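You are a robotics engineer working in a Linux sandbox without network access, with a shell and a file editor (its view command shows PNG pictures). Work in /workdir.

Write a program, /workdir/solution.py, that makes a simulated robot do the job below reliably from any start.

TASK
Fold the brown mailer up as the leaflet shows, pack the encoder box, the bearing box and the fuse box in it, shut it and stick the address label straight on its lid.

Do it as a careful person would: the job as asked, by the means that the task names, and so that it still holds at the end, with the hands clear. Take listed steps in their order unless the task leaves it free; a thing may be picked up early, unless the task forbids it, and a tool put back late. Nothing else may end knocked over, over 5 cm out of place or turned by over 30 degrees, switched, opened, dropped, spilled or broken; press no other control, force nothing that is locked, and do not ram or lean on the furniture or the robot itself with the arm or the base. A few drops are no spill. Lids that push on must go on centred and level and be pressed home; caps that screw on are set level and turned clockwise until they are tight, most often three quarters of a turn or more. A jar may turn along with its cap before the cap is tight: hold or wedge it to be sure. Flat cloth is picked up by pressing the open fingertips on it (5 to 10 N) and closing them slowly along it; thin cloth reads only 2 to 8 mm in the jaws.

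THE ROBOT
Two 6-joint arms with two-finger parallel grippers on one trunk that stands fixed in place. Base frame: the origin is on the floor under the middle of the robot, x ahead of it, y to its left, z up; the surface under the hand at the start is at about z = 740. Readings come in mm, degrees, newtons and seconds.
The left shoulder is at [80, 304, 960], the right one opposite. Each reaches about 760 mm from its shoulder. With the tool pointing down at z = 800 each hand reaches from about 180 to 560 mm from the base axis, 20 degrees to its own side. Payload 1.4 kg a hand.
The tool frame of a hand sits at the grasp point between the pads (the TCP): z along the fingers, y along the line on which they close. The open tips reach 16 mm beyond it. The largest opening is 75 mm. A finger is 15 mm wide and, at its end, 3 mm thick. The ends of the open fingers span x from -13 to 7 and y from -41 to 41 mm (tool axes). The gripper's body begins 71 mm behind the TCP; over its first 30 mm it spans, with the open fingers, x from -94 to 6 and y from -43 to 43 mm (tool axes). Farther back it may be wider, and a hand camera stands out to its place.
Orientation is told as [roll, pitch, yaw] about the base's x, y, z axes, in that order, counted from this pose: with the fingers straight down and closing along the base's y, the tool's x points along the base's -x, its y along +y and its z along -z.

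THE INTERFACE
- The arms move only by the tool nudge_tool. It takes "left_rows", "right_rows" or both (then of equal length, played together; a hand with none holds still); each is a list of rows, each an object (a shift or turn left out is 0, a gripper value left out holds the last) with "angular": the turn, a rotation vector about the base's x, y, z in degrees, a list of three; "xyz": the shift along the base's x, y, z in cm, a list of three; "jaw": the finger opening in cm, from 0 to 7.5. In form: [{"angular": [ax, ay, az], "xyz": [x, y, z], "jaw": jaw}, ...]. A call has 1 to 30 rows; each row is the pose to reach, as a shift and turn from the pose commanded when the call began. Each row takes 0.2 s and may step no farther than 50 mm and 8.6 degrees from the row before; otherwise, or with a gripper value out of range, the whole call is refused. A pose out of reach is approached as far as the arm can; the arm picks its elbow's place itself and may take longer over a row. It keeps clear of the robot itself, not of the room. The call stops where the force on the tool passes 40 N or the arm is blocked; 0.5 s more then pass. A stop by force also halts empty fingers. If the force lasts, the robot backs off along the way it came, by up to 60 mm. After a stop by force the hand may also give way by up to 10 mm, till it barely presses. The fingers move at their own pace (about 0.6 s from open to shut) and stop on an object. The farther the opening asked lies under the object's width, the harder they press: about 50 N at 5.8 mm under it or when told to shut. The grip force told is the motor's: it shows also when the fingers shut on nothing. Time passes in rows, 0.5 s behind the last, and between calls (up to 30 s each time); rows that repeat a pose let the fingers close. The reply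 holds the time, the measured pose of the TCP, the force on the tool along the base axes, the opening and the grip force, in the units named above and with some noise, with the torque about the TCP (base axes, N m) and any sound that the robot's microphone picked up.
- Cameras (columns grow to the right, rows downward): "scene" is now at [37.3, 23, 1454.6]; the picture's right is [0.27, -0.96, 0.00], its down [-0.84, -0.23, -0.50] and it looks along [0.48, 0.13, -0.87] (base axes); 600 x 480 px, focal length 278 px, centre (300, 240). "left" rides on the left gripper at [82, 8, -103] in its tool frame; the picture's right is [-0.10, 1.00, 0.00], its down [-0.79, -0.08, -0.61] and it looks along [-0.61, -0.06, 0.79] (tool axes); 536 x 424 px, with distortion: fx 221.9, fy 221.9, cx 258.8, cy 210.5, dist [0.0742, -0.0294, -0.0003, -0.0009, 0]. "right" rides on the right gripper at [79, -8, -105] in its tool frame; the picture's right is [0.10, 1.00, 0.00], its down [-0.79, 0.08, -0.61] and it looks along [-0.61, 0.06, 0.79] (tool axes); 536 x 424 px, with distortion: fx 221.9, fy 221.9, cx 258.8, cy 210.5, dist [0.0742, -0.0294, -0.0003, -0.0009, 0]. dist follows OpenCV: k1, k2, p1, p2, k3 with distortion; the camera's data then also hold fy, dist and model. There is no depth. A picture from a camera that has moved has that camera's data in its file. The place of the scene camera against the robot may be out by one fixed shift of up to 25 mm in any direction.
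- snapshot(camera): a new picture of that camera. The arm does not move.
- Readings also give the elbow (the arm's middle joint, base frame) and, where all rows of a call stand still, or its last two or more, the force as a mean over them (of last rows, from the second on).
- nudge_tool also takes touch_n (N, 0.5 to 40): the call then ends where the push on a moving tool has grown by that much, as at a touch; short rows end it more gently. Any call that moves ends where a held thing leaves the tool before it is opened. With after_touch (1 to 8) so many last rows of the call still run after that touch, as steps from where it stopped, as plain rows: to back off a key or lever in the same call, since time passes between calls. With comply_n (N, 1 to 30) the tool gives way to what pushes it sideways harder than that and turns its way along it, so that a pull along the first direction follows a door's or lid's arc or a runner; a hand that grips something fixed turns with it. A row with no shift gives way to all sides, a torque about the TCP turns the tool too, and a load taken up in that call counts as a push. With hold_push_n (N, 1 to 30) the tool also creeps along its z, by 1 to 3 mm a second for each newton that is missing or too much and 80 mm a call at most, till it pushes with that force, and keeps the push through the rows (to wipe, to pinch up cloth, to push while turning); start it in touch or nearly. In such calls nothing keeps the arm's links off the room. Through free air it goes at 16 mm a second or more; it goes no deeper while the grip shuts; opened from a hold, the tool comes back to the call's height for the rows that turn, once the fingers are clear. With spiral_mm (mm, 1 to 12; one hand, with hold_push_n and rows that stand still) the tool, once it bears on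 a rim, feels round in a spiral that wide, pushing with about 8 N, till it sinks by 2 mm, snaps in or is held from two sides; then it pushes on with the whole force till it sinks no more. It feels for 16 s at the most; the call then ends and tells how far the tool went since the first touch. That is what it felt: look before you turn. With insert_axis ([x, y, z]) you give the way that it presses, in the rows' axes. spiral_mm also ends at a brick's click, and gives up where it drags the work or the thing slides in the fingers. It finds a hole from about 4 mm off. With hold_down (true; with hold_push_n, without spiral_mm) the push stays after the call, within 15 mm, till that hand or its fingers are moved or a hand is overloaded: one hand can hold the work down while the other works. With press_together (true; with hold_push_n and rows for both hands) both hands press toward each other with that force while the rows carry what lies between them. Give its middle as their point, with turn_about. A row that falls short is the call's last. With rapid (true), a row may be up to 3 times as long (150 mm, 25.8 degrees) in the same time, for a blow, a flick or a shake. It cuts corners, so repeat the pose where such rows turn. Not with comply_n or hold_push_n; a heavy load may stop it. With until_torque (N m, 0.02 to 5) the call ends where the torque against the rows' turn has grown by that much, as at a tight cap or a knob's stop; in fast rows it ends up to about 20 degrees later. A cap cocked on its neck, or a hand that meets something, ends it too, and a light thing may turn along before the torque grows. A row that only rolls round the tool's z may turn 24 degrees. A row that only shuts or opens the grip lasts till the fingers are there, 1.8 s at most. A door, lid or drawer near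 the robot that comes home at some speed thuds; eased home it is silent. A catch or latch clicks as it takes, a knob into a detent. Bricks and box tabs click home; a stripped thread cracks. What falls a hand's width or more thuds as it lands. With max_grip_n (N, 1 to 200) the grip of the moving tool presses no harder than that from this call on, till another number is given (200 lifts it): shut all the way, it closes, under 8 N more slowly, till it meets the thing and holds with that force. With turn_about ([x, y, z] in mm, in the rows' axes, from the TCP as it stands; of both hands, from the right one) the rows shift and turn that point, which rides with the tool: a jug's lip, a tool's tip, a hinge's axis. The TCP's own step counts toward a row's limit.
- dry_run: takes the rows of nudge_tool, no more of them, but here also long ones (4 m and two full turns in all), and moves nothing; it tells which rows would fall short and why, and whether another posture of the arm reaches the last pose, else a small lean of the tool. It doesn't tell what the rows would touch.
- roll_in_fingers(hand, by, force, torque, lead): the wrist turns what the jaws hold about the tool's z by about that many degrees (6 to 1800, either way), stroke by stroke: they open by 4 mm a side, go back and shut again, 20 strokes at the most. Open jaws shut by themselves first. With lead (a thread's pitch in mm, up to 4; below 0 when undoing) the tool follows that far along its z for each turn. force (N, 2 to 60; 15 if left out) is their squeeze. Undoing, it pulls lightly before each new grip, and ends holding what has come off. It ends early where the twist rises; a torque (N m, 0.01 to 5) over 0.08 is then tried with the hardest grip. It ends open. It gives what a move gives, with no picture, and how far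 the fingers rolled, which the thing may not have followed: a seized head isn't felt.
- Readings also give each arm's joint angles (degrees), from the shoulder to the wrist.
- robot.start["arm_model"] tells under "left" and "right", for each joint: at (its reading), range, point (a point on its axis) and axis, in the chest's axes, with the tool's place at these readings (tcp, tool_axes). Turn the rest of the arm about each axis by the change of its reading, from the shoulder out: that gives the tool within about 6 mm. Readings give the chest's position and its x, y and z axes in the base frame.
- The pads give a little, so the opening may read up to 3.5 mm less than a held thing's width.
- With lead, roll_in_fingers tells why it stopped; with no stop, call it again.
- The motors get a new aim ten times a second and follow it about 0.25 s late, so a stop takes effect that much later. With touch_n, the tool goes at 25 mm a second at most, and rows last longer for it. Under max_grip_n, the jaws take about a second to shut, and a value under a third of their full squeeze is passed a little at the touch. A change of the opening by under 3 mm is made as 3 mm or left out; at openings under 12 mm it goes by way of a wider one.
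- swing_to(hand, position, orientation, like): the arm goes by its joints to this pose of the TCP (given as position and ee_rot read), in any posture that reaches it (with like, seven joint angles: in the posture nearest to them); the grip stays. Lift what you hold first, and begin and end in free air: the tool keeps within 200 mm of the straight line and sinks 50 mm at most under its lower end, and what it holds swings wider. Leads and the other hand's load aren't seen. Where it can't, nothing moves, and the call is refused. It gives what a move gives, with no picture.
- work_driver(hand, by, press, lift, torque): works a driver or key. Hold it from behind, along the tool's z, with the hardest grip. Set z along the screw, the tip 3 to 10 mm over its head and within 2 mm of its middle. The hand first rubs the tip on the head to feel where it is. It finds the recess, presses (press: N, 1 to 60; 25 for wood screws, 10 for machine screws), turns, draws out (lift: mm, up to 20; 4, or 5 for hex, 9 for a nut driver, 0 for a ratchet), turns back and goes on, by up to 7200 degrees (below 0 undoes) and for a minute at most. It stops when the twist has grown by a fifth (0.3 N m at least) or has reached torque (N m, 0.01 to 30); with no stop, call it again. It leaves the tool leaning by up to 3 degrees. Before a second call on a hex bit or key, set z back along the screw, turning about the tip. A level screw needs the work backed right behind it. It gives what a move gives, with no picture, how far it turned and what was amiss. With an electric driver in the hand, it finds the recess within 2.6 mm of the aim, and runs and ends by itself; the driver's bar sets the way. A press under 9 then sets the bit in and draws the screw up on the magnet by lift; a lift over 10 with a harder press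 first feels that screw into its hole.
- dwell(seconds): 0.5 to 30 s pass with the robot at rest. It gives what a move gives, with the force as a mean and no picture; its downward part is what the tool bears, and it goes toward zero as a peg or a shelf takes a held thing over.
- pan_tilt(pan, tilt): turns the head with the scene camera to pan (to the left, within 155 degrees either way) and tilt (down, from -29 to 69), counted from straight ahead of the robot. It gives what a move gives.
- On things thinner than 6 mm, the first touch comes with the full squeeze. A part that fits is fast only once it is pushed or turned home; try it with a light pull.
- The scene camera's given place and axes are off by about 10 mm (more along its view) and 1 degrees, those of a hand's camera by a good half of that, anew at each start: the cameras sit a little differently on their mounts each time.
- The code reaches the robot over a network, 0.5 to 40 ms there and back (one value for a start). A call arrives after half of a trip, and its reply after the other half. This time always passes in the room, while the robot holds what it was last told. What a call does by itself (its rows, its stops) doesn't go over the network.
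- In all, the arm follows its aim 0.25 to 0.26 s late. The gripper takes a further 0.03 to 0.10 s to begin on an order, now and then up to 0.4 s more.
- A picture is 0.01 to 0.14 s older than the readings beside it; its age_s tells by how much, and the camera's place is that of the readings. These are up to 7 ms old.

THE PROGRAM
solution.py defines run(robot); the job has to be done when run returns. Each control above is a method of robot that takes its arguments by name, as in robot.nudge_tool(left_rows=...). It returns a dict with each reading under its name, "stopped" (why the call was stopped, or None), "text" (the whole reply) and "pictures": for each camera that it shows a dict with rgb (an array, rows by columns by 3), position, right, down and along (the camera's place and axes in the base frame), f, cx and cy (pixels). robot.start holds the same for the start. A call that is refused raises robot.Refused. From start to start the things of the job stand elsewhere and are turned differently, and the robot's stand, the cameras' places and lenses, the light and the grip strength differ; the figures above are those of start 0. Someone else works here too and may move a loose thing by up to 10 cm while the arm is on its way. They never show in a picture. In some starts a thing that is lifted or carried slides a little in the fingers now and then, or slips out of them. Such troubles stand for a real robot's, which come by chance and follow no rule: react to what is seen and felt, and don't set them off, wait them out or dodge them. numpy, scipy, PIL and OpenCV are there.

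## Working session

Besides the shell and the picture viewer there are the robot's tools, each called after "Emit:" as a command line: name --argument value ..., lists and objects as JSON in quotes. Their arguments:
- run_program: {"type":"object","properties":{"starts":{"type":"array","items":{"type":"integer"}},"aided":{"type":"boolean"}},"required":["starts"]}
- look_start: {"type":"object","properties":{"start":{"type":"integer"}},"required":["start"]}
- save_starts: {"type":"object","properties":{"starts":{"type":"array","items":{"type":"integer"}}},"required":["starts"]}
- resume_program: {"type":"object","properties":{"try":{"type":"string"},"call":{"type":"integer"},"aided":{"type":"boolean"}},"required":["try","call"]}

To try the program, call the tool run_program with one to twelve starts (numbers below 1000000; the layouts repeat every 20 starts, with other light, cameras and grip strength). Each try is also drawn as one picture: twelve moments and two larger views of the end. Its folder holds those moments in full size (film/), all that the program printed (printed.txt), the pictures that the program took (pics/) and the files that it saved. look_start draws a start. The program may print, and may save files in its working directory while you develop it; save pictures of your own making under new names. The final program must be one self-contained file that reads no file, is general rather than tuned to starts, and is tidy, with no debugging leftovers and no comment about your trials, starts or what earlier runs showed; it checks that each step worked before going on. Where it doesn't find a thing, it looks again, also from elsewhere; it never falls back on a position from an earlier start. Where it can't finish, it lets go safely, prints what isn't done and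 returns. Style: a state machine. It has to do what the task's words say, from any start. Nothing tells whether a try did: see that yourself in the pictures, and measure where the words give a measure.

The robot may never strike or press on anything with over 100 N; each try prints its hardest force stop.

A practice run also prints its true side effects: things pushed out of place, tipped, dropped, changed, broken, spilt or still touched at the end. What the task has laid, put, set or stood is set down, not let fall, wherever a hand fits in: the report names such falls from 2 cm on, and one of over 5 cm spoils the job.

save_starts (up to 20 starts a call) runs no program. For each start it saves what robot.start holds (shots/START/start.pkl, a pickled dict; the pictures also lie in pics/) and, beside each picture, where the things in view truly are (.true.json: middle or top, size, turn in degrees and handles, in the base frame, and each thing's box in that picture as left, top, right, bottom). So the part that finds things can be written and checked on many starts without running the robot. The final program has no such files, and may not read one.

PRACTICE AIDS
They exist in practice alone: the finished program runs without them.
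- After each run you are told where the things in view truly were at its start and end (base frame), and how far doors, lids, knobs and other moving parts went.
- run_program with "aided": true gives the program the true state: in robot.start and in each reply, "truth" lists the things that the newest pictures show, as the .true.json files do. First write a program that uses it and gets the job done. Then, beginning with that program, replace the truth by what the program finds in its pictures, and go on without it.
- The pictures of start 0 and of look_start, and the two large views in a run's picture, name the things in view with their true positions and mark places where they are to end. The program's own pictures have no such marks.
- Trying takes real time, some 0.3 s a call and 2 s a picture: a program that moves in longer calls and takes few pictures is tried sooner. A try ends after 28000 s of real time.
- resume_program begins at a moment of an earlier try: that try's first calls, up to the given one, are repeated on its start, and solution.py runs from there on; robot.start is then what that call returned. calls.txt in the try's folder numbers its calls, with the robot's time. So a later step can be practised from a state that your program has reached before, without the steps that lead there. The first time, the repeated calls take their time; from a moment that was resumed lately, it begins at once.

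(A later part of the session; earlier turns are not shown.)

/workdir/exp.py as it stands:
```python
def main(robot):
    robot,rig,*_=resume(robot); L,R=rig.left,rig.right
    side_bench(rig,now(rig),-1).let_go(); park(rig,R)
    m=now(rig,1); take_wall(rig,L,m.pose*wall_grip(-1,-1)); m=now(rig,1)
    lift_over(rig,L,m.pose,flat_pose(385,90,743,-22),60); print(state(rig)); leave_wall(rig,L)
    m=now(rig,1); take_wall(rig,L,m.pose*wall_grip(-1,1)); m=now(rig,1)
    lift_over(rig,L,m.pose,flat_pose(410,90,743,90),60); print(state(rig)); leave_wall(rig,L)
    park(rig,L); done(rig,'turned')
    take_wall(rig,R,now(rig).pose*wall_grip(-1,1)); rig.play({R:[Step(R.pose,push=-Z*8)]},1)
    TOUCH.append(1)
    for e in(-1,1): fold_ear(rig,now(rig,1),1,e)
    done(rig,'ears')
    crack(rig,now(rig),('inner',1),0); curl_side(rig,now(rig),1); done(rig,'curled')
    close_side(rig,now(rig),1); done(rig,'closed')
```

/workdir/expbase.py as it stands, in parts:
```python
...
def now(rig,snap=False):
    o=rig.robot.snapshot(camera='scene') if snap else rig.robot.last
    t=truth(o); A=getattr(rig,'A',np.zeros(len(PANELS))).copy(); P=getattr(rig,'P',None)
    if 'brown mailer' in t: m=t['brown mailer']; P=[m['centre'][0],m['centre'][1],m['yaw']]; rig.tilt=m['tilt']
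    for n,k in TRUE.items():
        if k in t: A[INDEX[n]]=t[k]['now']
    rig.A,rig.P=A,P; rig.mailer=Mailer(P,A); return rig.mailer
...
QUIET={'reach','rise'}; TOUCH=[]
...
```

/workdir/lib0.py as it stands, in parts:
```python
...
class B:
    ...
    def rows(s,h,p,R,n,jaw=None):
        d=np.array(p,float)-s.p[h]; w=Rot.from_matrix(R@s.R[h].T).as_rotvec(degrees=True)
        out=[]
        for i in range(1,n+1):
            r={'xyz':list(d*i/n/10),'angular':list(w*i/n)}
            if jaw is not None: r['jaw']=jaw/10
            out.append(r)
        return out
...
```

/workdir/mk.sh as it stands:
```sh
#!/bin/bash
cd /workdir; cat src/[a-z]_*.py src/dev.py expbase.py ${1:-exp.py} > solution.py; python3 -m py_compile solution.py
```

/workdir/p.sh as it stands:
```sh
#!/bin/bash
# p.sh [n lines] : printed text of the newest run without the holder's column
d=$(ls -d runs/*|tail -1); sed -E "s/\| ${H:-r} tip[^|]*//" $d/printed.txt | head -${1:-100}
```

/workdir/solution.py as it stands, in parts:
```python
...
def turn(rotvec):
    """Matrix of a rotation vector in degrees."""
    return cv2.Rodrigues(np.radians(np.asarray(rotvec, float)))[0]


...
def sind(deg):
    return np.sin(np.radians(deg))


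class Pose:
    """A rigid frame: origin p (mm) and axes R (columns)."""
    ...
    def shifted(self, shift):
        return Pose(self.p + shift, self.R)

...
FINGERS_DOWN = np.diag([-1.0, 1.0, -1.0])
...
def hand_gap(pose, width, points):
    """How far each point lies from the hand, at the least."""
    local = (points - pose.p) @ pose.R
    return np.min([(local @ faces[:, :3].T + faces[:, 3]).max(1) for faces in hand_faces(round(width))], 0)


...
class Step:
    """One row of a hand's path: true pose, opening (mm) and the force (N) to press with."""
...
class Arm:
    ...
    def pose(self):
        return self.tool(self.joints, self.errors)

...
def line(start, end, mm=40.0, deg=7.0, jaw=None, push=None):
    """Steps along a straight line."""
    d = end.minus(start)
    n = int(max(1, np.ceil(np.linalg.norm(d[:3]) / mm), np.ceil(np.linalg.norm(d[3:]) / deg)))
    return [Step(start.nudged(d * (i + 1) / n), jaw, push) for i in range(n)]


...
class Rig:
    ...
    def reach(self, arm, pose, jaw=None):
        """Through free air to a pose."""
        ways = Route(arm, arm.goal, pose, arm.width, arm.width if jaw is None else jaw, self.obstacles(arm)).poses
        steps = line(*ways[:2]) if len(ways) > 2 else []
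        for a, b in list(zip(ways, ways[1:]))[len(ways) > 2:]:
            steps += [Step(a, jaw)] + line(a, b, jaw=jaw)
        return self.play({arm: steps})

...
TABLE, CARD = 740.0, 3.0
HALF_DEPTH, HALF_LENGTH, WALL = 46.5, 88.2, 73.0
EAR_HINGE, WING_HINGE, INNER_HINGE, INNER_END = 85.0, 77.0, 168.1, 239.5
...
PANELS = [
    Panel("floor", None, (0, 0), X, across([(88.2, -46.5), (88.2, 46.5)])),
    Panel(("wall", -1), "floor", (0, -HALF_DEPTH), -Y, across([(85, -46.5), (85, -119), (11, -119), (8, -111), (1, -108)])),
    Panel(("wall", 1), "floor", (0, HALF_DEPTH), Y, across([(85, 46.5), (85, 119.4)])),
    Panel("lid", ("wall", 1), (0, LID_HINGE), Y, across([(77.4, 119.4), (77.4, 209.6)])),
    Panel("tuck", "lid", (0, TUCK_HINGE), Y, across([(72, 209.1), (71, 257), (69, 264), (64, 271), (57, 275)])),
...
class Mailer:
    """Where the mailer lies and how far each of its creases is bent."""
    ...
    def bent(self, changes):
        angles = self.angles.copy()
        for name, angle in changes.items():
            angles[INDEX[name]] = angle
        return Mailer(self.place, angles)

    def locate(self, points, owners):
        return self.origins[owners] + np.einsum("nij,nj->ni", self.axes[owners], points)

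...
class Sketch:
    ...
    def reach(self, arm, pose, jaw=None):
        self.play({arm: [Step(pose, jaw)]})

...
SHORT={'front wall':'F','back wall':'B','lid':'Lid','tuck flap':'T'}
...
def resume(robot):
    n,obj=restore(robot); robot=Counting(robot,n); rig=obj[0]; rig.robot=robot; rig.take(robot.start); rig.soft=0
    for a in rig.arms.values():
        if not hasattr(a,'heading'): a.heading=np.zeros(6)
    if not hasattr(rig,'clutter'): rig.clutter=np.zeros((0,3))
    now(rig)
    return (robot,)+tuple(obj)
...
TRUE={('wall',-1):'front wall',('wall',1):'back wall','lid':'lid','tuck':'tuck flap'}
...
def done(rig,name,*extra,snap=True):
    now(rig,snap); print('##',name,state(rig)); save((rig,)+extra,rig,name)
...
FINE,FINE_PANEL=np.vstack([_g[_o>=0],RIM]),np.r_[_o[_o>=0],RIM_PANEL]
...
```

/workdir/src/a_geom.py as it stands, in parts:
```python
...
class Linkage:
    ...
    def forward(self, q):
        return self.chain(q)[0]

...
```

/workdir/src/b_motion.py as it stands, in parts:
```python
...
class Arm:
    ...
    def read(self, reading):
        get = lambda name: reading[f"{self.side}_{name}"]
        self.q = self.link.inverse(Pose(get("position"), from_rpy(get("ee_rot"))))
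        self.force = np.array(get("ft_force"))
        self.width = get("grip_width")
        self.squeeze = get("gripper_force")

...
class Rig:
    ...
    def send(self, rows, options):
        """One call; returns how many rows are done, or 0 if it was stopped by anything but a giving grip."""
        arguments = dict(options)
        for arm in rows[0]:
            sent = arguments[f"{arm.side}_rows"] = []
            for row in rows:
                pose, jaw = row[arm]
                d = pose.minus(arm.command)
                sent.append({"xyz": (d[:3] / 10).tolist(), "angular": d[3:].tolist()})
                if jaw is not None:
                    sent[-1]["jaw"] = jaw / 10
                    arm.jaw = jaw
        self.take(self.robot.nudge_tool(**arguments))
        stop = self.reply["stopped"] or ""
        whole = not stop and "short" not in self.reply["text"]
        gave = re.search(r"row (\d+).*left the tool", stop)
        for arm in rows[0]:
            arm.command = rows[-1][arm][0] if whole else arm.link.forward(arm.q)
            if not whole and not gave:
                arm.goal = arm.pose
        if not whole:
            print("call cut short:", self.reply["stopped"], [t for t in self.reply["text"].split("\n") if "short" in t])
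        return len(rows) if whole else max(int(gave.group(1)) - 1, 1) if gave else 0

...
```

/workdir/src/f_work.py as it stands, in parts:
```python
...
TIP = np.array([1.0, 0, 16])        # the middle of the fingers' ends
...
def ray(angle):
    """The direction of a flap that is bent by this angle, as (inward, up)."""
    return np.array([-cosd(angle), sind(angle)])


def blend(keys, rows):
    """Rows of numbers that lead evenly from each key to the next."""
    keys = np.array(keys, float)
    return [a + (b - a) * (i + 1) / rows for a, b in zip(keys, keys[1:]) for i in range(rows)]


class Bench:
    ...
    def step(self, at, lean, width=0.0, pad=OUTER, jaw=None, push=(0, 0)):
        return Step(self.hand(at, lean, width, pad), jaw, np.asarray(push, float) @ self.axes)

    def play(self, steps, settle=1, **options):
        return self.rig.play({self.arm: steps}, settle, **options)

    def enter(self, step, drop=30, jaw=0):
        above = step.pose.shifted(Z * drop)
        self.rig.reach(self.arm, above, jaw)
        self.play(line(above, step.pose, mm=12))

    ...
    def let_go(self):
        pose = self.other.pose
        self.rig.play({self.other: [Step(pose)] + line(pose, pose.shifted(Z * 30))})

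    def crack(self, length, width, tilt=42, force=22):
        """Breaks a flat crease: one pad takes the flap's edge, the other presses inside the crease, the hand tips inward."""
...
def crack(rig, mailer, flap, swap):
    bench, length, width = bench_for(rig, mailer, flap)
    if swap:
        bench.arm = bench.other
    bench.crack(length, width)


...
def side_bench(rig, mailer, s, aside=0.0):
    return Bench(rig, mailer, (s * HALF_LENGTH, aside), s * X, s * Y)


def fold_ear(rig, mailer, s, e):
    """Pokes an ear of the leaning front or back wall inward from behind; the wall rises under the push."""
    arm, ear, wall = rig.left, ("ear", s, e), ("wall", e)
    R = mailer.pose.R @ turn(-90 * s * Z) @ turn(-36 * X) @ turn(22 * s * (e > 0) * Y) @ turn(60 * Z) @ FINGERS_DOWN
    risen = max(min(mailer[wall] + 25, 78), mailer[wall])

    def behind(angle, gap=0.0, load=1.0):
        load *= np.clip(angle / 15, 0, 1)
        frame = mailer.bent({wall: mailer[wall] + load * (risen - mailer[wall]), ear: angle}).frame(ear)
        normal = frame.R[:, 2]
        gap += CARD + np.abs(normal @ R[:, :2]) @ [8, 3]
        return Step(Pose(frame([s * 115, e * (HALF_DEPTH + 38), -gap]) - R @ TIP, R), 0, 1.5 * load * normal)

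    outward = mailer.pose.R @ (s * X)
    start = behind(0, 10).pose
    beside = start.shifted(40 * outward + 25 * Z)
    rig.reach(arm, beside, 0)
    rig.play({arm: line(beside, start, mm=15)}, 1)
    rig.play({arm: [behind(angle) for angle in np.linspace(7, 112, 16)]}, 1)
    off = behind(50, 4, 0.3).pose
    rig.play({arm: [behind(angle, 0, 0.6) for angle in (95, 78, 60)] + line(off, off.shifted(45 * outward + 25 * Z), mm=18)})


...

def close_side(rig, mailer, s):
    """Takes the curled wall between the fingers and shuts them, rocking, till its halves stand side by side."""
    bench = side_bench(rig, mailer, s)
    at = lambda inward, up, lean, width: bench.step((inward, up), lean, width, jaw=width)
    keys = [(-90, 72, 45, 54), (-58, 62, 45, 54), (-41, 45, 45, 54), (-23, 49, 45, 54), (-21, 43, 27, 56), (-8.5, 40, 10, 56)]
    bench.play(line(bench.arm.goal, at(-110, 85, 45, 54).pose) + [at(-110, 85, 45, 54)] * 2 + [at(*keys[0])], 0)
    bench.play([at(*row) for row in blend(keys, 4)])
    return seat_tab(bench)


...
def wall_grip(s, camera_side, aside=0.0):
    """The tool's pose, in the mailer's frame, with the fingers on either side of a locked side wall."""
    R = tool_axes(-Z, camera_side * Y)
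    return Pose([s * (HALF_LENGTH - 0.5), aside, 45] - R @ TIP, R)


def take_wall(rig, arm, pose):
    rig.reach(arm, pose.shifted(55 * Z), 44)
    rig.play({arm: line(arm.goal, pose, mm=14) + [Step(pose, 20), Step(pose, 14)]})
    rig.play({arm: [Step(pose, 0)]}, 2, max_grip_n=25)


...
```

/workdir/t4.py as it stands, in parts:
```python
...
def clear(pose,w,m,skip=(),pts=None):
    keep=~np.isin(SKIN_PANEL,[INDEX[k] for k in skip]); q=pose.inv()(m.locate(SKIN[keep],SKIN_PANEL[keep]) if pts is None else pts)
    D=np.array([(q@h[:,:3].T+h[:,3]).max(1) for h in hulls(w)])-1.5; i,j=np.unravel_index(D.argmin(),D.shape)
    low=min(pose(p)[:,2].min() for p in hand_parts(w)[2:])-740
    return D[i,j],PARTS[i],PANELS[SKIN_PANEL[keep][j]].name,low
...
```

Emit:
resume_program --try "102_start4" --call 152 --aided true

```text
start 4: the program ran to its end; ended at 353 s after 41 calls; force stops 0; side effects: parcel right roll is still touched; parcel right inner is still touched; picture: runs/103_start4/film.png
truly, at the start (base frame, mm): brown mailer middle [381.0, 39.0, 741.0], turned -94.0 degrees; encoder box middle [578.0, 373.0, 748.0], turned 28.0 degrees; brown mailer inside top [385.0, 39.0, 743.0], turned -94.0 degrees; bearing box middle [576.0, 457.0, 748.0], turned 180.0 degrees; fuse box middle [517.0, 258.0, 748.0], turned -120.0 degrees; address label middle [377.0, -287.0, 815.0], turned -67.0 degrees; label feeder middle [420.0, -268.0, 777.0], turned -67.0 degrees; brown mailer right inner wall middle [368.0, -165.0, 741.0], turned to -0.0 degrees (shut 90.0, open 0.0); brown mailer right wall top middle [371.0, -126.0, 741.0], turned to -0.0 degrees (shut 90.0, open 0.0); brown mailer right outer wall middle [373.0, -86.0, 741.0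], turned to -0.0 degrees (shut 90.0, open 0.0); brown mailer right front ear middle [293.0, -61.0, 741.0], turned to -0.0 degrees (shut 90.0, open 0.0); brown mailer right back ear middle [456.0, -71.0, 741.0], turned to 0.0 degrees (shut 90.0, open 0.0); brown mailer left inner wall middle [394.0, 242.0, 741.0], turned to -0.0 degrees (shut 90.0, open 0.0); brown mailer right lid wing middle [537.0, -74.0, 741.0], turned to 0.0 degrees (shut 90.0, open 0.0)
truly, at the end (base frame, mm): brown mailer middle [384.0, 33.0, 742.0], turned 93.0 degrees; encoder box middle [578.0, 373.0, 748.0], turned 28.0 degrees; brown mailer inside top [380.0, 33.0, 743.0], turned 93.0 degrees; bearing box middle [576.0, 457.0, 748.0], turned 180.0 degrees; fuse box middle [293.0, 559.0, 748.0], turned -154.0 degrees; address label middle [377.0, -287.0, 815.0], turned -67.0 degrees; brown mailer right inner wall middle [374.0, 234.0, 756.0], turned to 22.7 degrees (shut 90.0, open 0.0); brown mailer right wall top middle [376.0, 198.0, 741.0], turned to 0.8 degrees (shut 90.0, open 0.0); brown mailer right outer wall middle [378.0, 158.0, 741.0], turned to -0.1 degrees (shut 90.0, open 0.0); brown mailer right front ear middle [450.0, 142.0, 766.0], turned to 1.3 degrees (shut 90.0, open 0.0); brown mailer front wall middle [457.0, 37.0, 767.0], turned to 44.0 degrees (shut 90.0, open 0.0); brown mailer right back ear middle [307.0, 134.0, 765.0], turned to -1.3 degrees (shut 90.0, open 0.0); brown mailer left wall top middle [389.0, -55.0, 815.0], turned to 82.7 degrees (shut 90.0, open 0.0); brown mailer left front ear middle [446.0, -50.0, 780.0], turned to 87.1 degrees (shut 90.0, open 0.0); brown mailer left inner wall middle [389.0, -50.0, 780.0], turned to 96.7 degrees (shut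 90.0, open 0.0); brown mailer left outer wall middle [389.0, -57.0, 778.0], turned to 87.2 degrees (shut 90.0, open 0.0)
truly, parts that move: brown mailer right inner wall turns from 90 (shut) to 0 (open) degrees: -0 at the start, -0 to 22.7 on the way, 22.7 at the end; brown mailer right wall top turns from 90 (shut) to 0 (open) degrees: -0 at the start, -1.2 to 0.8 on the way, 0.8 at the end; brown mailer right outer wall turns from 90 (shut) to 0 (open) degrees: -0 at the start, -0.4 to 0.5 on the way, -0.1 at the end; brown mailer right front ear turns from 90 (shut) to 0 (open) degrees: -0 at the start, -0 to 2.3 on the way, 1.3 at the end; brown mailer right back ear turns from 90 (shut) to 0 (open) degrees: 0 at the start, -4.6 to 0.4 on the way, -1.3 at the end; brown mailer left inner wall turns from 90 (shut) to 0 (open) degrees: -0 at the start, -0 to 105.8 on the way, 96.7 at the end; brown mailer right lid wing turns from 90 (shut) to 0 (open) degrees: 0 at the start, 0 to 0.3 on the way, 0.3 at the end; brown mailer left wall top turns from 90 (shut) to 0 (open) degrees: 51.1 at the start, 51.1 to 122.3 on the way, 82.7 at the end
0.4 0.4] w34 M[384.  94. -21.] Lo=87 Li=97 Lfe=87 Lbe=87
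[165] take_wall: l[-85.1  -1.3  46.2] e[-0.6 -0.   1.2] w14 M[381.  95. -22.] 
[166] take_wall: l[-85.   -0.   45.9] e[ 0.8 -0.7  0.9] w9 M[382.  94. -21.] Lo=89 Li=98 Lfe=89 Lbe=89
[168] lift_over: l[-84.7  -1.3 110.4] e[-0.6 -6.7  5.4] w9 M[415.  88.  90.] t3 Lo=88
[169] lift_over: l[-86.6  -0.5  45.9] e[2.2 1.  0.9] w9 M[406.  93.  91.] Lo=89
M[406.  93.  91.] F=44 B=44 T=20 Lo=89 Lt=82 Li=98 Lfe=89 Lbe=89
[170] leave_wall: l[-88.   -0.9  93.2] e[ 1.8  0.6 -6.8] w34 M[406.  94.  91.] Lo=87 Li=97 Lfe=87 Lbe=87
## turned M[406.  94.  91.] F=44 B=44 T=20 Lo=87 Lt=83 Li=97 Lfe=87 Lbe=87
== checkpoint turned: call 172 t=314.3
[174] take_wall: r[-37.3 -26.1  79.8] e[ 47.  -25.8  34.4] w14 M[406.  94.  91.] 
[175] take_wall: r[-30.6 -33.7 102.8] e[ 53.3 -32.6  57.3] w0 M[406.  94.  91.] 
[176] main: r[ 17.  -71.1 155.9] e[ 44.3 -36.1  51.9] w0 M[406.  94.  91.] 
[179] fold_ear: l[119.7 -85.6  10.3] e[ 1.1  0.  -1.4] w0 M[405.  92.  90.]  |l f-:Rfe1@[9,-1,-7] f+:Rfe1@[9,9,0] |r 
[180] fold_ear: l[120.  -64.3  43.5] e[-1.4 -2.4 -1.4] w0 M[379.  51.  92.] t16 Rfe=2 |l  |r 
[181] fold_ear: l[203.4 -92.5  65.8] e[ 2.8 -2.1  3.7] w0 M[379.  51.  92.] t15  |l  |r 
[184] fold_ear: l[130.2  89.   21.8] e[3.6 3.5 7. ] w0 M[383.  41.  93.] t14 Rt=-1 Rbe=-5 |l f-:Rbe-1@[7,-6,10] |r 
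[185] fold_ear: l[89.5 35.  45.8] e[-2.7  0.6  0.9] w0 M[384.  40.  93.] t15 Rbe=-1 |l  |r 
[186] fold_ear: l[170.7  57.5  63.6] e[ 0.1 -2.   0.8] w0 M[384.  40.  93.] t15  |l  |r 
## ears M[384.  40.  93.] t15 F=44 B=44 T=20 Lo=87 Lt=83 Li=97 Lfe=87 Lbe=87 Rt=-1 Rfe=1 Rbe=-1
== checkpoint ears: call 187 t=340.9
[189] enter: l[210.8 -24.   13.5] e[ 0.2  0.  -0. ] w74 M[384.  40.  93.] t13  |l  |r 
[190] crack: l[202.  -23.1   1.4] e[-2.6  0.2 -0.1] w74 M[385.  34.  93.]  |l f+:Ri-2@[-7,37,14] |r 
[191] crack: l[202.1 -24.   -1.4] e[-0.5  0.3  0.1] w74 M[384.  33.  93.] Rt=-0 |l f-:Ro0@[7,-41,18] f-:Rt0@[6,-40,18] f-:Ri2@[8,-34,17] f+:Ri-2@[-10,37,15] |r 
[192] crack: l[202.7 -24.4   0.1] e[ 1.8 -0.1 -0.4] w72 M[384.  33.  93.] Ri=2 |l f-:Ro1@[-9,-41,18] f-:Rt1@[-8,-35,18] f-:Ri1@[-8,-35,18] f+:Ri-2@[-5,37,15] |r 
call cut short: None ['left hand out of reach, approached as far as the arm can: row 7 (row 7: the arm would meet the other arm; short by 4.0 mm and 2.0 degrees)']
[193] crack: l[198.1 -23.7  10.3] e[0. 0. 0.] w69 M[384.  33.  93.] Ri=23 |l f-:Ro-1@[-9,-38,14] f-:Rt-2@[-9,-38,14] f-:Ri1@[8,-32,17] f+:Ri-3@[-9,37,13] |r 
aborted
```

```bash
cd /workdir; H=x ./p.sh 22
```

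```text
restored /workdir/runs/102_start4/ck_152_closed.pkl 0.4
[153] let_go: r[  7.1  13.  105.2] e[-57.5  44.3  67.8] w0 M[412.  89. -90.] 
[157] take_wall: l[-87.9  -1.3  47. ] e[-0.2 -2.2  2. ] w14 M[411.  89. -90.] 
[158] take_wall: l[-86.   -2.3  47. ] e[-0.4 -2.2  2. ] w9 M[412.  91. -90.] Lo=89 Li=97 Lfe=88 Lbe=88
[160] lift_over: l[-85.7  -2.2 104.7] e[-1.1  0.7 -0.3] w9 M[385.  93. -22.] t2 Lt=82 Li=98
[161] lift_over: l[-84.6  -3.8  47.8] e[-3.3 -0.2  2.8] w9 M[382.  95. -22.] Lo=90 Lfe=90 Lbe=90
M[382.  95. -22.] F=44 B=44 T=20 Lo=90 Lt=83 Li=98 Lfe=90 Lbe=90
[162] leave_wall: l[-82.6  -1.5 100.4] e[0.6 0.4 0.4] w34 M[384.  94. -21.] Lo=87 Li=97 Lfe=87 Lbe=87
[165] take_wall: l[-85.1  -1.3  46.2] e[-0.6 -0.   1.2] w14 M[381.  95. -22.] 
[166] take_wall: l[-85.   -0.   45.9] e[ 0.8 -0.7  0.9] w9 M[382.  94. -21.] Lo=89 Li=98 Lfe=89 Lbe=89
[168] lift_over: l[-84.7  -1.3 110.4] e[-0.6 -6.7  5.4] w9 M[415.  88.  90.] t3 Lo=88
[169] lift_over: l[-86.6  -0.5  45.9] e[2.2 1.  0.9] w9 M[406.  93.  91.] Lo=89
M[406.  93.  91.] F=44 B=44 T=20 Lo=89 Lt=82 Li=98 Lfe=89 Lbe=89
[170] leave_wall: l[-88.   -0.9  93.2] e[ 1.8  0.6 -6.8] w34 M[406.  94.  91.] Lo=87 Li=97 Lfe=87 Lbe=87
## turned M[406.  94.  91.] F=44 B=44 T=20 Lo=87 Lt=83 Li=97 Lfe=87 Lbe=87
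== checkpoint turned: call 172 t=314.3
[174] take_wall: r[-37.3 -26.1  79.8] e[ 47.  -25.8  34.4] w14 M[406.  94.  91.] 
[175] take_wall: r[-30.6 -33.7 102.8] e[ 53.3 -32.6  57.3] w0 M[406.  94.  91.] 
[176] main: r[ 17.  -71.1 155.9] e[ 44.3 -36.1  51.9] w0 M[406.  94.  91.] 
[179] fold_ear: l[119.7 -85.6  10.3] e[ 1.1  0.  -1.4] w0 M[405.  92.  90.]  |l f-:Rfe1@[9,-1,-7] f+:Rfe1@[9,9,0] |r 
[180] fold_ear: l[120.  -64.3  43.5] e[-1.4 -2.4 -1.4] w0 M[379.  51.  92.] t16 Rfe=2 |l  |r 
[181] fold_ear: l[203.4 -92.5  65.8] e[ 2.8 -2.1  3.7] w0 M[379.  51.  92.] t15  |l  |r 
```

View /workdir/runs/103_start4/film.png

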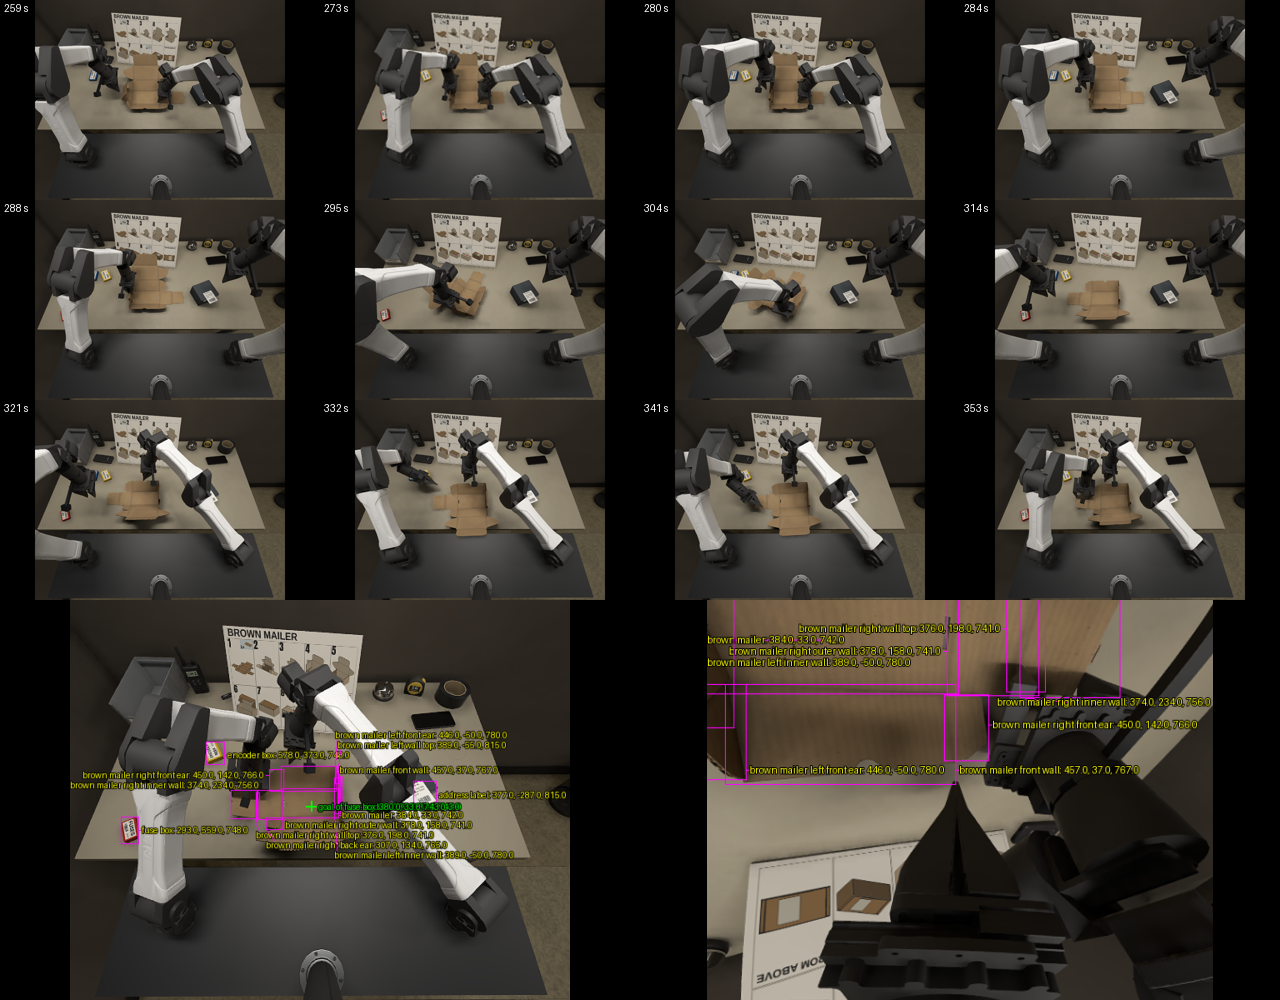

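```bash
cd /workdir; python3 - <<'E'
s=open('src/b_motion.py').read()
s=s.replace("""        for arm in rows[0]:
            arm.command = rows[-1][arm][0] if whole else arm.link.forward(arm.q)
            if not whole and not gave:
                arm.goal = arm.pose
""","""        for arm in self.arms.values() if stop else rows[0]:
            arm.command = rows[-1][arm][0] if whole else arm.link.forward(arm.q)
            if not whole and not gave:
                arm.goal = arm.pose
""")
open('src/b_motion.py','w').write(s)
s=open('exp.py').read()
s=s.replace("    side_bench(rig,now(rig),-1).let_go()","    R.command=R.link.forward(R.q); QUIET.update(['take_wall','leave_wall','lift_over','crack'])\n    side_bench(rig,now(rig),-1).let_go()")
open('exp.py','w').write(s)
E
./mk.sh
```

```text
(no output)
```

Emit:
resume_program --try "102_start4" --call 152 --aided true

```text
start 4: the program ran to its end; ended at 391 s after 59 calls; force stops 0; side effects: parcel left side is still touched; parcel left inner is still touched; picture: runs/104_start4/film.png
truly, at the start (base frame, mm): brown mailer middle [381.0, 39.0, 741.0], turned -94.0 degrees; encoder box middle [578.0, 373.0, 748.0], turned 28.0 degrees; brown mailer inside top [385.0, 39.0, 743.0], turned -94.0 degrees; bearing box middle [576.0, 457.0, 748.0], turned 180.0 degrees; fuse box middle [517.0, 258.0, 748.0], turned -120.0 degrees; address label middle [377.0, -287.0, 815.0], turned -67.0 degrees; label feeder middle [420.0, -268.0, 777.0], turned -67.0 degrees; brown mailer right inner wall middle [368.0, -165.0, 741.0], turned to -0.0 degrees (shut 90.0, open 0.0); brown mailer right wall top middle [371.0, -126.0, 741.0], turned to -0.0 degrees (shut 90.0, open 0.0);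 brown mailer right outer wall middle [373.0, -86.0, 741.0], turned to -0.0 degrees (shut 90.0, open 0.0); brown mailer right front ear middle [293.0, -61.0, 741.0], turned to -0.0 degrees (shut 90.0, open 0.0); brown mailer right back ear middle [456.0, -71.0, 741.0], turned to 0.0 degrees (shut 90.0, open 0.0); brown mailer left inner wall middle [394.0, 242.0, 741.0], turned to -0.0 degrees (shut 90.0, open 0.0); brown mailer right lid wing middle [537.0, -74.0, 741.0], turned to 0.0 degrees (shut 90.0, open 0.0)
truly, at the end (base frame, mm): brown mailer middle [408.0, 81.0, 741.0], turned 91.0 degrees; encoder box middle [578.0, 373.0, 748.0], turned 28.0 degrees; brown mailer inside top [404.0, 81.0, 743.0], turned 91.0 degrees; bearing box middle [576.0, 457.0, 748.0], turned 180.0 degrees; brown mailer left wall top middle [410.0, -2.0, 815.0], turned to 84.2 degrees (shut 90.0, open 0.0); brown mailer left inner wall middle [410.0, 0.0, 779.0], turned to 96.2 degrees (shut 90.0, open 0.0); brown mailer left outer wall middle [410.0, -6.0, 778.0], turned to 91.0 degrees (shut 90.0, open 0.0); brown mailer left back ear middle [354.0, -5.0, 781.0], turned to 90.9 degrees (shut 90.0, open 0.0); brown mailer left front ear middle [469.0, -2.0, 780.0], turned to 90.8 degrees (shut 90.0, open 0.0); brown mailer right back ear middle [343.0, 182.0, 774.0], turned to 30.1 degrees (shut 90.0, open 0.0); brown mailer right front ear middle [471.0, 184.0, 773.0], turned to 34.0 degrees (shut 90.0, open 0.0); brown mailer back wall middle [336.0, 80.0, 768.0], turned to 45.6 degrees (shut 90.0, open 0.0); brown mailer front wall middle [482.0, 83.0, 766.0], turned to 41.7 degrees (shut 90.0, open 0.0); brown mailer right inner wall middle [406.0, 213.0, 748.0], turned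 to 154.4 degrees (shut 90.0, open 0.0); brown mailer right outer wall middle [406.0, 206.0, 742.0], turned to 0.9 degrees (shut 90.0, open 0.0); brown mailer left lid wing middle [282.0, -25.0, 825.0], turned to 0.2 degrees (shut 90.0, open 0.0)
truly, parts that move: brown mailer right inner wall turns from 90 (shut) to 0 (open) degrees: -0 at the start, -0 to 154.4 on the way, 154.4 at the end; brown mailer right wall top turns from 90 (shut) to 0 (open) degrees: -0 at the start, -0.9 to 24.9 on the way, 20.6 at the end; brown mailer right outer wall turns from 90 (shut) to 0 (open) degrees: -0 at the start, -0.1 to 83 on the way, 0.9 at the end; brown mailer right front ear turns from 90 (shut) to 0 (open) degrees: -0 at the start, -0 to 101.4 on the way, 34 at the end; brown mailer right back ear turns from 90 (shut) to 0 (open) degrees: 0 at the start, -6.1 to 84 on the way, 30.1 at the end; brown mailer left inner wall turns from 90 (shut) to 0 (open) degrees: -0 at the start, -0 to 98.5 on the way, 96.2 at the end; brown mailer right lid wing turns from 90 (shut) to 0 (open) degrees: 0 at the start, 0 to 0.3 on the way, 0.3 at the end; brown mailer left wall top turns from 90 (shut) to 0 (open) degrees: 83.8 at the start, 81.9 to 84.2 on the way, 84.2 at the end
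0@[6,-1,16] |r 
[181] fold_ear: l[161.5 -64.9  62.8] e[ 2.1 -1.   0.6] w0 M[406.  92.  92.] Rfe=50 |l  |r 
[184] fold_ear: l[126.2  91.9  16.9] e[9.1 7.8 2.2] w0 M[406.  90.  92.] Rbe=-6 |l f-:Rbe-2@[6,-5,4] f+:Rbe2@[10,-3,3] |r 
[185] fold_ear: l[79.3 31.4 47.5] e[-2.6 -2.4  2.6] w0 M[407.  90.  91.] B=46 Li=97 Rbe=37 |l  |r 
[186] fold_ear: l[159.7  59.2  62. ] e[ 0.3 -2.5 -0.8] w0 M[407.  90.  91.] Rbe=34 |l  |r 
## ears M[407.  90.  91.] F=44 B=46 T=20 Lo=90 Lt=83 Li=97 Lfe=89 Lbe=89 Rfe=50 Rbe=34
== checkpoint ears: call 187 t=339.9
[189] enter: l[210.4 -24.8  13.5] e[-0.2 -0.8 -0. ] w74 M[407.  90.  91.]  |l  |r 
[197] enter: l[261.4   4.4   0.7] e[ 3.1 -0.5 -0.2] w0 M[407.  90.  91.] F=42 Rt=-1 Ri=17 |l  |r 
[198] curl_side: l[74.   6.1 92. ] e[-9.9  0.9  3.2] w0 M[407.  90.  91.] Ro=83 Rt=15 Ri=52 Rfe=84 Rbe=84 |l f-:Ri0@[-9,-2,18] f+:Ri-1@[-9,3,16] |r 
[199] curl_side: l[76.5  7.1 55.4] e[12.9  2.  -4.7] w0 M[407.  90.  91.] Ro=57 Rt=12 Ri=124 Rfe=62 Rbe=64 |l f-:Ri-0@[-5,1,17] f+:Ri-0@[-5,1,17] |r 
[200] curl_side: l[146.1   5.6  83. ] e[3.5 0.6 0.7] w0 M[407.  90.  91.] Ro=36 Rt=4 Ri=65 Rfe=50 Rbe=44 |l f-:Ri-0@[6,-3,17] f+:Ri1@[6,-3,17] |r 
## curled M[407.  90.  91.] F=42 B=46 T=20 Lo=90 Lt=84 Li=97 Lfe=89 Lbe=89 Ro=36 Rt=4 Ri=65 Rfe=50 Rbe=44
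== checkpoint curled: call 201 t=372.6
[202] close_side: l[157.1   3.9  90.6] e[-2.1  3.7  1. ] w54 M[407.  90.  91.]  |l f-:Ri-0@[-7,-31,16] |r 
[203] close_side: l[93.9  5.1 46.9] e[14.5  4.1  3.6] w54 M[408.  81.  91.] Lo=91 Lfe=91 Lbe=91 Ro=32 Rt=11 Ri=136 |l f+:Ri-0@[-8,27,17] |r 
[204] seat_tab: l[96.7  2.4 29.1] e[ 4.6  1.5 10.3] w21 M[408.  81.  91.] Ro=23 Rt=12 Ri=151 Rfe=31 Rbe=30 |l f+:Ri0@[-5,11,18] |r 
[205] seat_tab: l[96.5  2.6 23.2] e[9.8 1.7 6.7] w21 M[408.  81.  91.] Ro=22 Ri=152 Rfe=29 Rbe=28 |l f-:Ri-0@[3,-9,16] f+:Ri-1@[-6,12,17] |r 
[206] seat_tab: l[97.3  2.2 25. ] e[3.5 1.3 5. ] w15 M[408.  81.  91.]  |l f-:Ri2@[10,-6,19] f+:Ri-1@[-5,11,16] |r 
[207] seat_tab: l[97.2  2.5 24. ] e[6.3 1.6 4.7] w15 M[408.  81.  91.]  |l f-:Ri-0@[-10,-8,17] f+:Ri-1@[-6,11,17] |r 
[208] seat_tab: l[102.4   2.2   7.1] e[ 8.6  1.2 -4.5] w11 M[408.  81.  91.] Ro=10 Rt=25 Ri=154 Rfe=14 Rbe=13 |l f-:Ri1@[-5,-5,19] f+:Ri-0@[-5,5,17] |r 
[209] seat_tab: l[100.8   1.9   6.1] e[-1.3 -0.3 -1. ] w30 M[408.  81.  91.] Ro=-0 Rt=21 Rfe=34 Rbe=30 |l f+:Ri-0@[-5,18,17] |r 
## closed M[408.  81.  91.] F=42 B=46 T=20 Lo=91 Lt=84 Li=96 Lfe=91 Lbe=91 Ro=1 Rt=21 Ri=154 Rfe=34 Rbe=30
== checkpoint closed: call 211 t=391.0
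```

```bash
cd /workdir; cat t5.py; H=x ./p.sh 12 | cut -c1-260; grep -n "fold_ear\|curl" runs/101_start4/printed.txt | cut -c1-250
```

```text
from solution import *
import itertools
def load(f): return undump(f)[-1][0]
rig=load('runs/097_start4/ck_100_front.pkl'); L=rig.left
def lean_axes(out,back,yaw): return turn(X*-out)@turn(-Y*back)@turn(Z*yaw)@FINGERS_DOWN
for s,place in((-1,(410,90,-90)),(1,(410,90,90))):
  for e in(-1,1):
    m0=Mailer(place).bent({('wall',-1):53,('wall',1):55,'tuck':20})
    ms={(F,psi):m0.bent({('wall',e):F,('ear',s,e):psi}) for F in(55,70,85) for psi in(0,40,80,110)}
    pts={k:m.locate(SKIN,SKIN_PANEL)[(SKIN_PANEL!=INDEX['ear',s,e])] for k,m in ms.items()}; own=SKIN_PANEL[SKIN_PANEL!=INDEX['ear',s,e]]
    res=[]
    for out,back,yaw in itertools.product((35,40,45,50),(-25,-10,0,10,25),(30,45,60,75,90,105)):
        R=lean_axes(out,back,yaw); sc=[]
        for psi in(0,40,80,110):
          for F in((55,) if psi==0 else (70,85)):
            Fr=ms[F,psi].frame(('ear',s,e)); n=Fr.R[:,2]
            half=8*abs(n@R[:,0])+3*abs(n@R[:,1]); P=Pose(Fr([s*115,e*(46.5+38),-3-half-10*(psi==0)])-R@TIP,R)
            mg=L.margin(P); g=hand_gap(P,0,pts[F,psi]); far=(pts[F,psi]-P(TIP))@R[:,2]<-25; i=np.where(far,g,99).argmin()
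            low=P(BULK)[:,2].min()-743
            sc.append((round(min(g[i],low,mg*3,trunk_gap(P(BULK)))),psi,F,PANELS[own[i]].name,round(low),round(mg)))
        res.append((min(x[0] for x in sc),out,back,yaw,min(sc)))
    res.sort(key=lambda r:-r[0]); print(s,e)
    for r in res[:6]: print('  ',r)
restored /workdir/runs/102_start4/ck_152_closed.pkl 0.4
[153] let_go: r[ 69.4 -32.9  30.5] e[-1.7  2.6  0.4] w0 M[412.  89. -90.] 
M[381.  95. -22.] F=44 B=44 T=20 Lo=90 Lt=83 Li=98 Lfe=90 Lbe=90
M[407.  94.  91.] F=44 B=44 T=20 Lo=89 Lt=82 Li=98 Lfe=89 Lbe=89
## turned M[407.  95.  91.] F=44 B=44 T=20 Lo=87 Lt=83 Li=97 Lfe=87 Lbe=87
== checkpoint turned: call 172 t=314.0
[176] main: r[-83.9   3.2  45.8] e[ 1.3  0.2 -0.2] w9 M[408.  93.  91.] Lo=89 Li=98 Lfe=89 Lbe=89
[179] fold_ear: l[118.8 -88.4  10.4] e[ 2.7 -0.8 -1.2] w0 M[407.  92.  91.]  |l f-:Rfe2@[10,-1,-9] f+:Rfe2@[10,-1,-9] |r 
[180] fold_ear: l[ 81.2 -37.8  42.6] e[ 1.5 -0.2 -2.2] w0 M[405.  92.  93.] Rfe=101 |l f-:Rfe-1@[6,-1,16] f+:Rfe-0@[6,-1,16] |r 
[181] fold_ear: l[161.5 -64.9  62.8] e[ 2.1 -1.   0.6] w0 M[406.  92.  92.] Rfe=50 |l  |r 
[184] fold_ear: l[126.2  91.9  16.9] e[9.1 7.8 2.2] w0 M[406.  90.  92.] Rbe=-6 |l f-:Rbe-2@[6,-5,4] f+:Rbe2@[10,-3,3] |r 
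[185] fold_ear: l[79.3 31.4 47.5] e[-2.6 -2.4  2.6] w0 M[407.  90.  91.] B=46 Li=97 Rbe=37 |l  |r 
3:[113] fold_ear: l[-115.4  -84.    18.5] e[-0.3 -2.6 -1.4] w0 M[412.  89. -90.]  |l f-:Lfe-6@[2,-7,-9] |r 
4:[114] fold_ear: l[-113.4  -48.4   36.3] e[-0.6 -0.9 -1.4] w0 M[413.  89. -91.] F=75 Lfe=26 |l f-:Lfe-4@[4,-7,-6] |r 
5:[115] fold_ear: l[-109.4  -40.8   38.8] e[-1.4 -3.9 -1.2] w0 M[413.  88. -91.] F=74 Lfe=42 |l f-:Lfe-2@[6,-8,-4] f+:Lfe1@[10,-2,16] |r 
6:[116] fold_ear: l[-98.3 -33.   40.8] e[-1.3 -4.1 -0.8] w0 M[413.  88. -91.] F=73 Lfe=74 |l f-:Lfe-0@[8,-4,14] |r 
7:[117] fold_ear: l[-82.5 -29.3  40.6] e[-0.8 -1.5 -1.4] w0 M[414.  88. -91.] F=50 Lfe=102 |l f-:Lfe-0@[8,-2,17] f+:Lfe0@[8,-2,17] |r 
8:[118] fold_ear: l[-158.5  -52.3   64.3] e[-0.4  4.   0. ] w0 M[414.  88. -91.] Lfe=51 |l  |r 
9:[120] fold_ear: l[-122.3   86.9   19.4] e[-7.   3.9  0.2] w0 M[414.  88. -91.] Lbe=-2 |l f-:Lbe-0@[8,-1,-4] f+:Lbe-0@[8,6,-1] |r 
10:[121] fold_ear: l[-118.9   50.5   31.3] e[-2.6  0.4 -5.3] w0 M[413.  88. -91.] Lbe=31 |l f-:Lbe-3@[3,-2,9] f+:Lbe-3@[2,2,11] |r 
11:[122] fold_ear: l[-110.3   39.2   35.9] e[-1.8 -0.2 -3.6] w0 M[412.  89. -90.] Lbe=49 |l f-:Lbe-3@[1,-1,11] f+:Lbe-3@[1,2,13] |r 
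12:[123] fold_ear: l[-96.7  31.   39.9] e[-1.3  1.1 -1.8] w0 M[412.  89. -90.] Lbe=80 |l f-:Lbe-2@[7,0,15] f+:Lbe-1@[7,0,15] |r 
13:[124] fold_ear: l[-77.5  29.5  42.1] e[ 1.5  1.5 -0.1] w0 M[412.  89. -90.] B=53 Lbe=104 |l f-:Lbe-1@[3,-1,17] f+:Lbe-0@[3,-1,17] |r 
14:[125] fold_ear: l[-159.6   60.5   62.4] e[-1.5  3.2 -1.2] w0 M[412.  89. -90.] Lbe=52 |l  |r 
17:[137] curl_side: l[-75.1  -5.3  87.8] e[ 8.9 -1.1 -0.9] w0 M[411.  89. -90.] F=44 B=43 Lo=94 Lt=7 Li=29 Lfe=95 Lbe=94 |l f-:Li-1@[-5,-3,16] f+:Li-1@[-5,2,17] |r 
18:[138] curl_side: l[-74.8  -5.6  56.3] e[-11.3  -1.4  -4. ] w0 M[411.  89. -90.] Lo=71 Lt=100 Li=35 Lfe=75 Lbe=75 |l f-:Li2@[-11,3,16] f+:Li-1@[-6,3,16] |r 
19:[139] curl_side: l[-145.1   -3.4   82.3] e[-2.5  0.5  0. ] w0 M[411.  89. -90.] Lo=51 Lt=51 Li=21 Lfe=58 Lbe=58 |l  |r 
20:## curled M[411.  89. -90.] F=44 B=44 T=20 Lo=51 Lt=51 Li=21 Lfe=58 Lbe=58
21:== checkpoint curled: call 140 t=258.9
```

```bash
cd /workdir; python3 - <<'E'
s=open('src/f_work.py').read()
i=s.index('def fold_ear'); j=s.index('def close_side')
s=s[:i]+'''def ear_path(mailer, s, e):
    """The steps that bring the closed fingers behind an ear, turn it inward and take them away again."""
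    ear, wall = ("ear", s, e), ("wall", e)
    R = mailer.pose.R @ turn(-90 * s * Z) @ turn(-36 * X) @ turn(18 * s * (e > 0) * Y) @ turn(60 * Z) @ FINGERS_DOWN
    outward, behind_wall = mailer.pose.R @ (s * X), mailer.pose.R @ (e * Y)

    def behind(angle, radius=28, gap=0.0, load=1.0):
        risen = load * np.interp(angle, (0, 15, 60, 105), (0, 1, 0.9, 0.1)) * np.clip(78 - mailer[wall], 0, 24)
        frame = mailer.bent({wall: mailer[wall] + risen, ear: angle}).frame(ear)
        normal = frame.R[:, 2]
        gap += CARD + np.abs(normal @ R[:, :2]) @ [8, 3]
        at = frame([s * (EAR_HINGE + radius), e * (HALF_DEPTH + 38), -gap])
        return Step(Pose(at - R @ TIP, R), 0, 1.5 * load * min(angle / 15, 1) * normal)

    start = behind(0, 32).pose.shifted(24 * behind_wall)
    beside = start.shifted(40 * outward + 25 * Z)
    off = behind(50, 30, 6, 0.3).pose
    return ([Step(beside)] + line(beside, start, mm=15),
            line(start, behind(0).pose, mm=10) + [behind(angle) for angle in np.linspace(7, 112, 16)],
            [behind(angle, load=0.6) for angle in (95, 78, 60)] + line(off, off.shifted(45 * outward + 25 * Z), mm=18))


def fold_ear(rig, mailer, s, e):
    """Pokes an ear of the leaning front or back wall inward from behind; the wall rises under the push."""
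    entry, push, back = ear_path(mailer, s, e)
    rig.reach(rig.left, entry[0].pose, 0)
    rig.play({rig.left: entry[1:]}, 1)
    rig.play({rig.left: push}, 1)
    rig.play({rig.left: back})


def curl_side(rig, mailer, s):
    """Raises the side wall by its cracked inner part, then presses just behind its top to break that crease too."""
    bench = side_bench(rig, mailer, s, 5 * s)

    def behind(outer, top, inner, radius, lean, force=0.0):
        angle = outer + (top + inner) * np.clip(1 + radius / 7, 0, 1)
        normal = ray(angle + 90)
        at = (WALL + min(radius + 7, 0)) * ray(outer) + np.clip(radius + 7, 0, 7) * ray(outer + top)
        at += max(radius, 0) * ray(angle) - normal * (1.5 + 3 * abs(sind(angle + lean)))
        return bench.step(np.maximum(at, [-999, 2.5]), lean, jaw=0, push=normal * force)

    flat = [(0, 0, 0, 90, 42), (0, 0, 0, 60, 42)]
    up = [(*flat[1], 0), (15, 5, 25, 55, 42, 0.5), (40, 4, 24, 36, 42, 0.7), (52, 2, 21, 0, 42, 1.2), (68, 0, 20, -14, 42, 2),
          (88, 0, 20, -14, 40, 2)]
    over = [up[-1], (91, 6, 26, 8, 38, 2.5), (92, 40, 26, 9, 35, 3), (92, 70, 27, 11, 30, 3), (92, 95, 27, 14, 20, 2.5),
            (92, 105, 27, 17, 15, 2.5)]
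    bench.enter(behind(*flat[0]))
    bench.play([behind(*row) for row in blend(flat, 4) + blend(up, 4)])
    for k in range(0,5,2): bench.play([behind(*row) for row in blend(over[k:k+3], 4)])
    bench.play([behind(*row) for row in blend([over[-1][:5], (75, 55, 20, 22, 15), (45, 40, 10, 25, 20)], 4)], 0)


'''+s[j:]
open('src/f_work.py','w').write(s)
E
cat > exp.py <<'E'
def main(robot):
    robot,rig,*_=resume(robot); L,R=rig.left,rig.right
    QUIET.update(['take_wall','leave_wall','lift_over','crack','enter'])
    take_wall(rig,R,now(rig).pose*wall_grip(-1,1)); rig.play({R:[Step(R.pose,push=-Z*8)]},1)
    TOUCH.append(1)
    for e in(-1,1): fold_ear(rig,now(rig,1),1,e)
    done(rig,'ears')
    crack(rig,now(rig),('inner',1),0); curl_side(rig,now(rig),1); done(rig,'curled')
    TOUCH.clear()
    close_side(rig,now(rig),1); done(rig,'closed')
E
./mk.sh; cat > t7.py <<'E'
from solution import *
for s in(-1,1):
  for e in(-1,1):
   for F in(44,56):
    m=Mailer((410,90,90*s)).bent({('wall',-1):F,('wall',1):F,'tuck':20})
    en,pu,ba=ear_path(m,s,e); pts=m.locate(FINE,FINE_PANEL)
    out=[]
    for st in en+pu[:3]:
        g=hand_gap(st.pose,0,pts)-1.5; out.append(f'{g.min():.0f}{SHORT.get(TRUE.get(PANELS[FINE_PANEL[g.argmin()]].name))}')
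    print(s,e,F,out,round(en[-1].pose(TIP)[2]-740))
E
python3 t7.py
```

```text
-1 -1 44 ['25Lfe', '18Lfe', '14Lfe', '8Lfe', '3Lfe', '-4Lfe', '-4Lfe', '-5Lfe'] 25
-1 -1 56 ['25Lfe', '23Lfe', '17Lfe', '12Lfe', '7Lfe', '-1Lfe', '-5Lfe', '-6Lfe'] 30
-1 1 44 ['21Lbe', '16Lbe', '10Lbe', '5Lbe', '-1Lbe', '-4Lbe', '-6Lbe', '-4Lbe'] 23
-1 1 56 ['22Lw', '18Lbe', '12Lbe', '7Lbe', '2Lbe', '-3Lbe', '-6Lbe', '-5Lbe'] 29
1 -1 44 ['22Rfe', '15Rfe', '11Rfe', '7Rfe', '4Rfe', '-1Rfe', '-5Rfe', '-5Rfe'] 22
1 -1 56 ['22Rfe', '17Rfe', '13Rfe', '10Rfe', '7Rfe', '1Rfe', '-4Rfe', '-5Rfe'] 28
1 1 44 ['27Rbe', '21Rbe', '13Rbe', '5Rbe', '-3Rbe', '-5Rbe', '-5Rbe', '-4Rbe'] 25
1 1 56 ['30Rbe', '23Rbe', '15Rbe', '7Rbe', '-1Rbe', '-5Rbe', '-5Rbe', '-4Rbe'] 31
```

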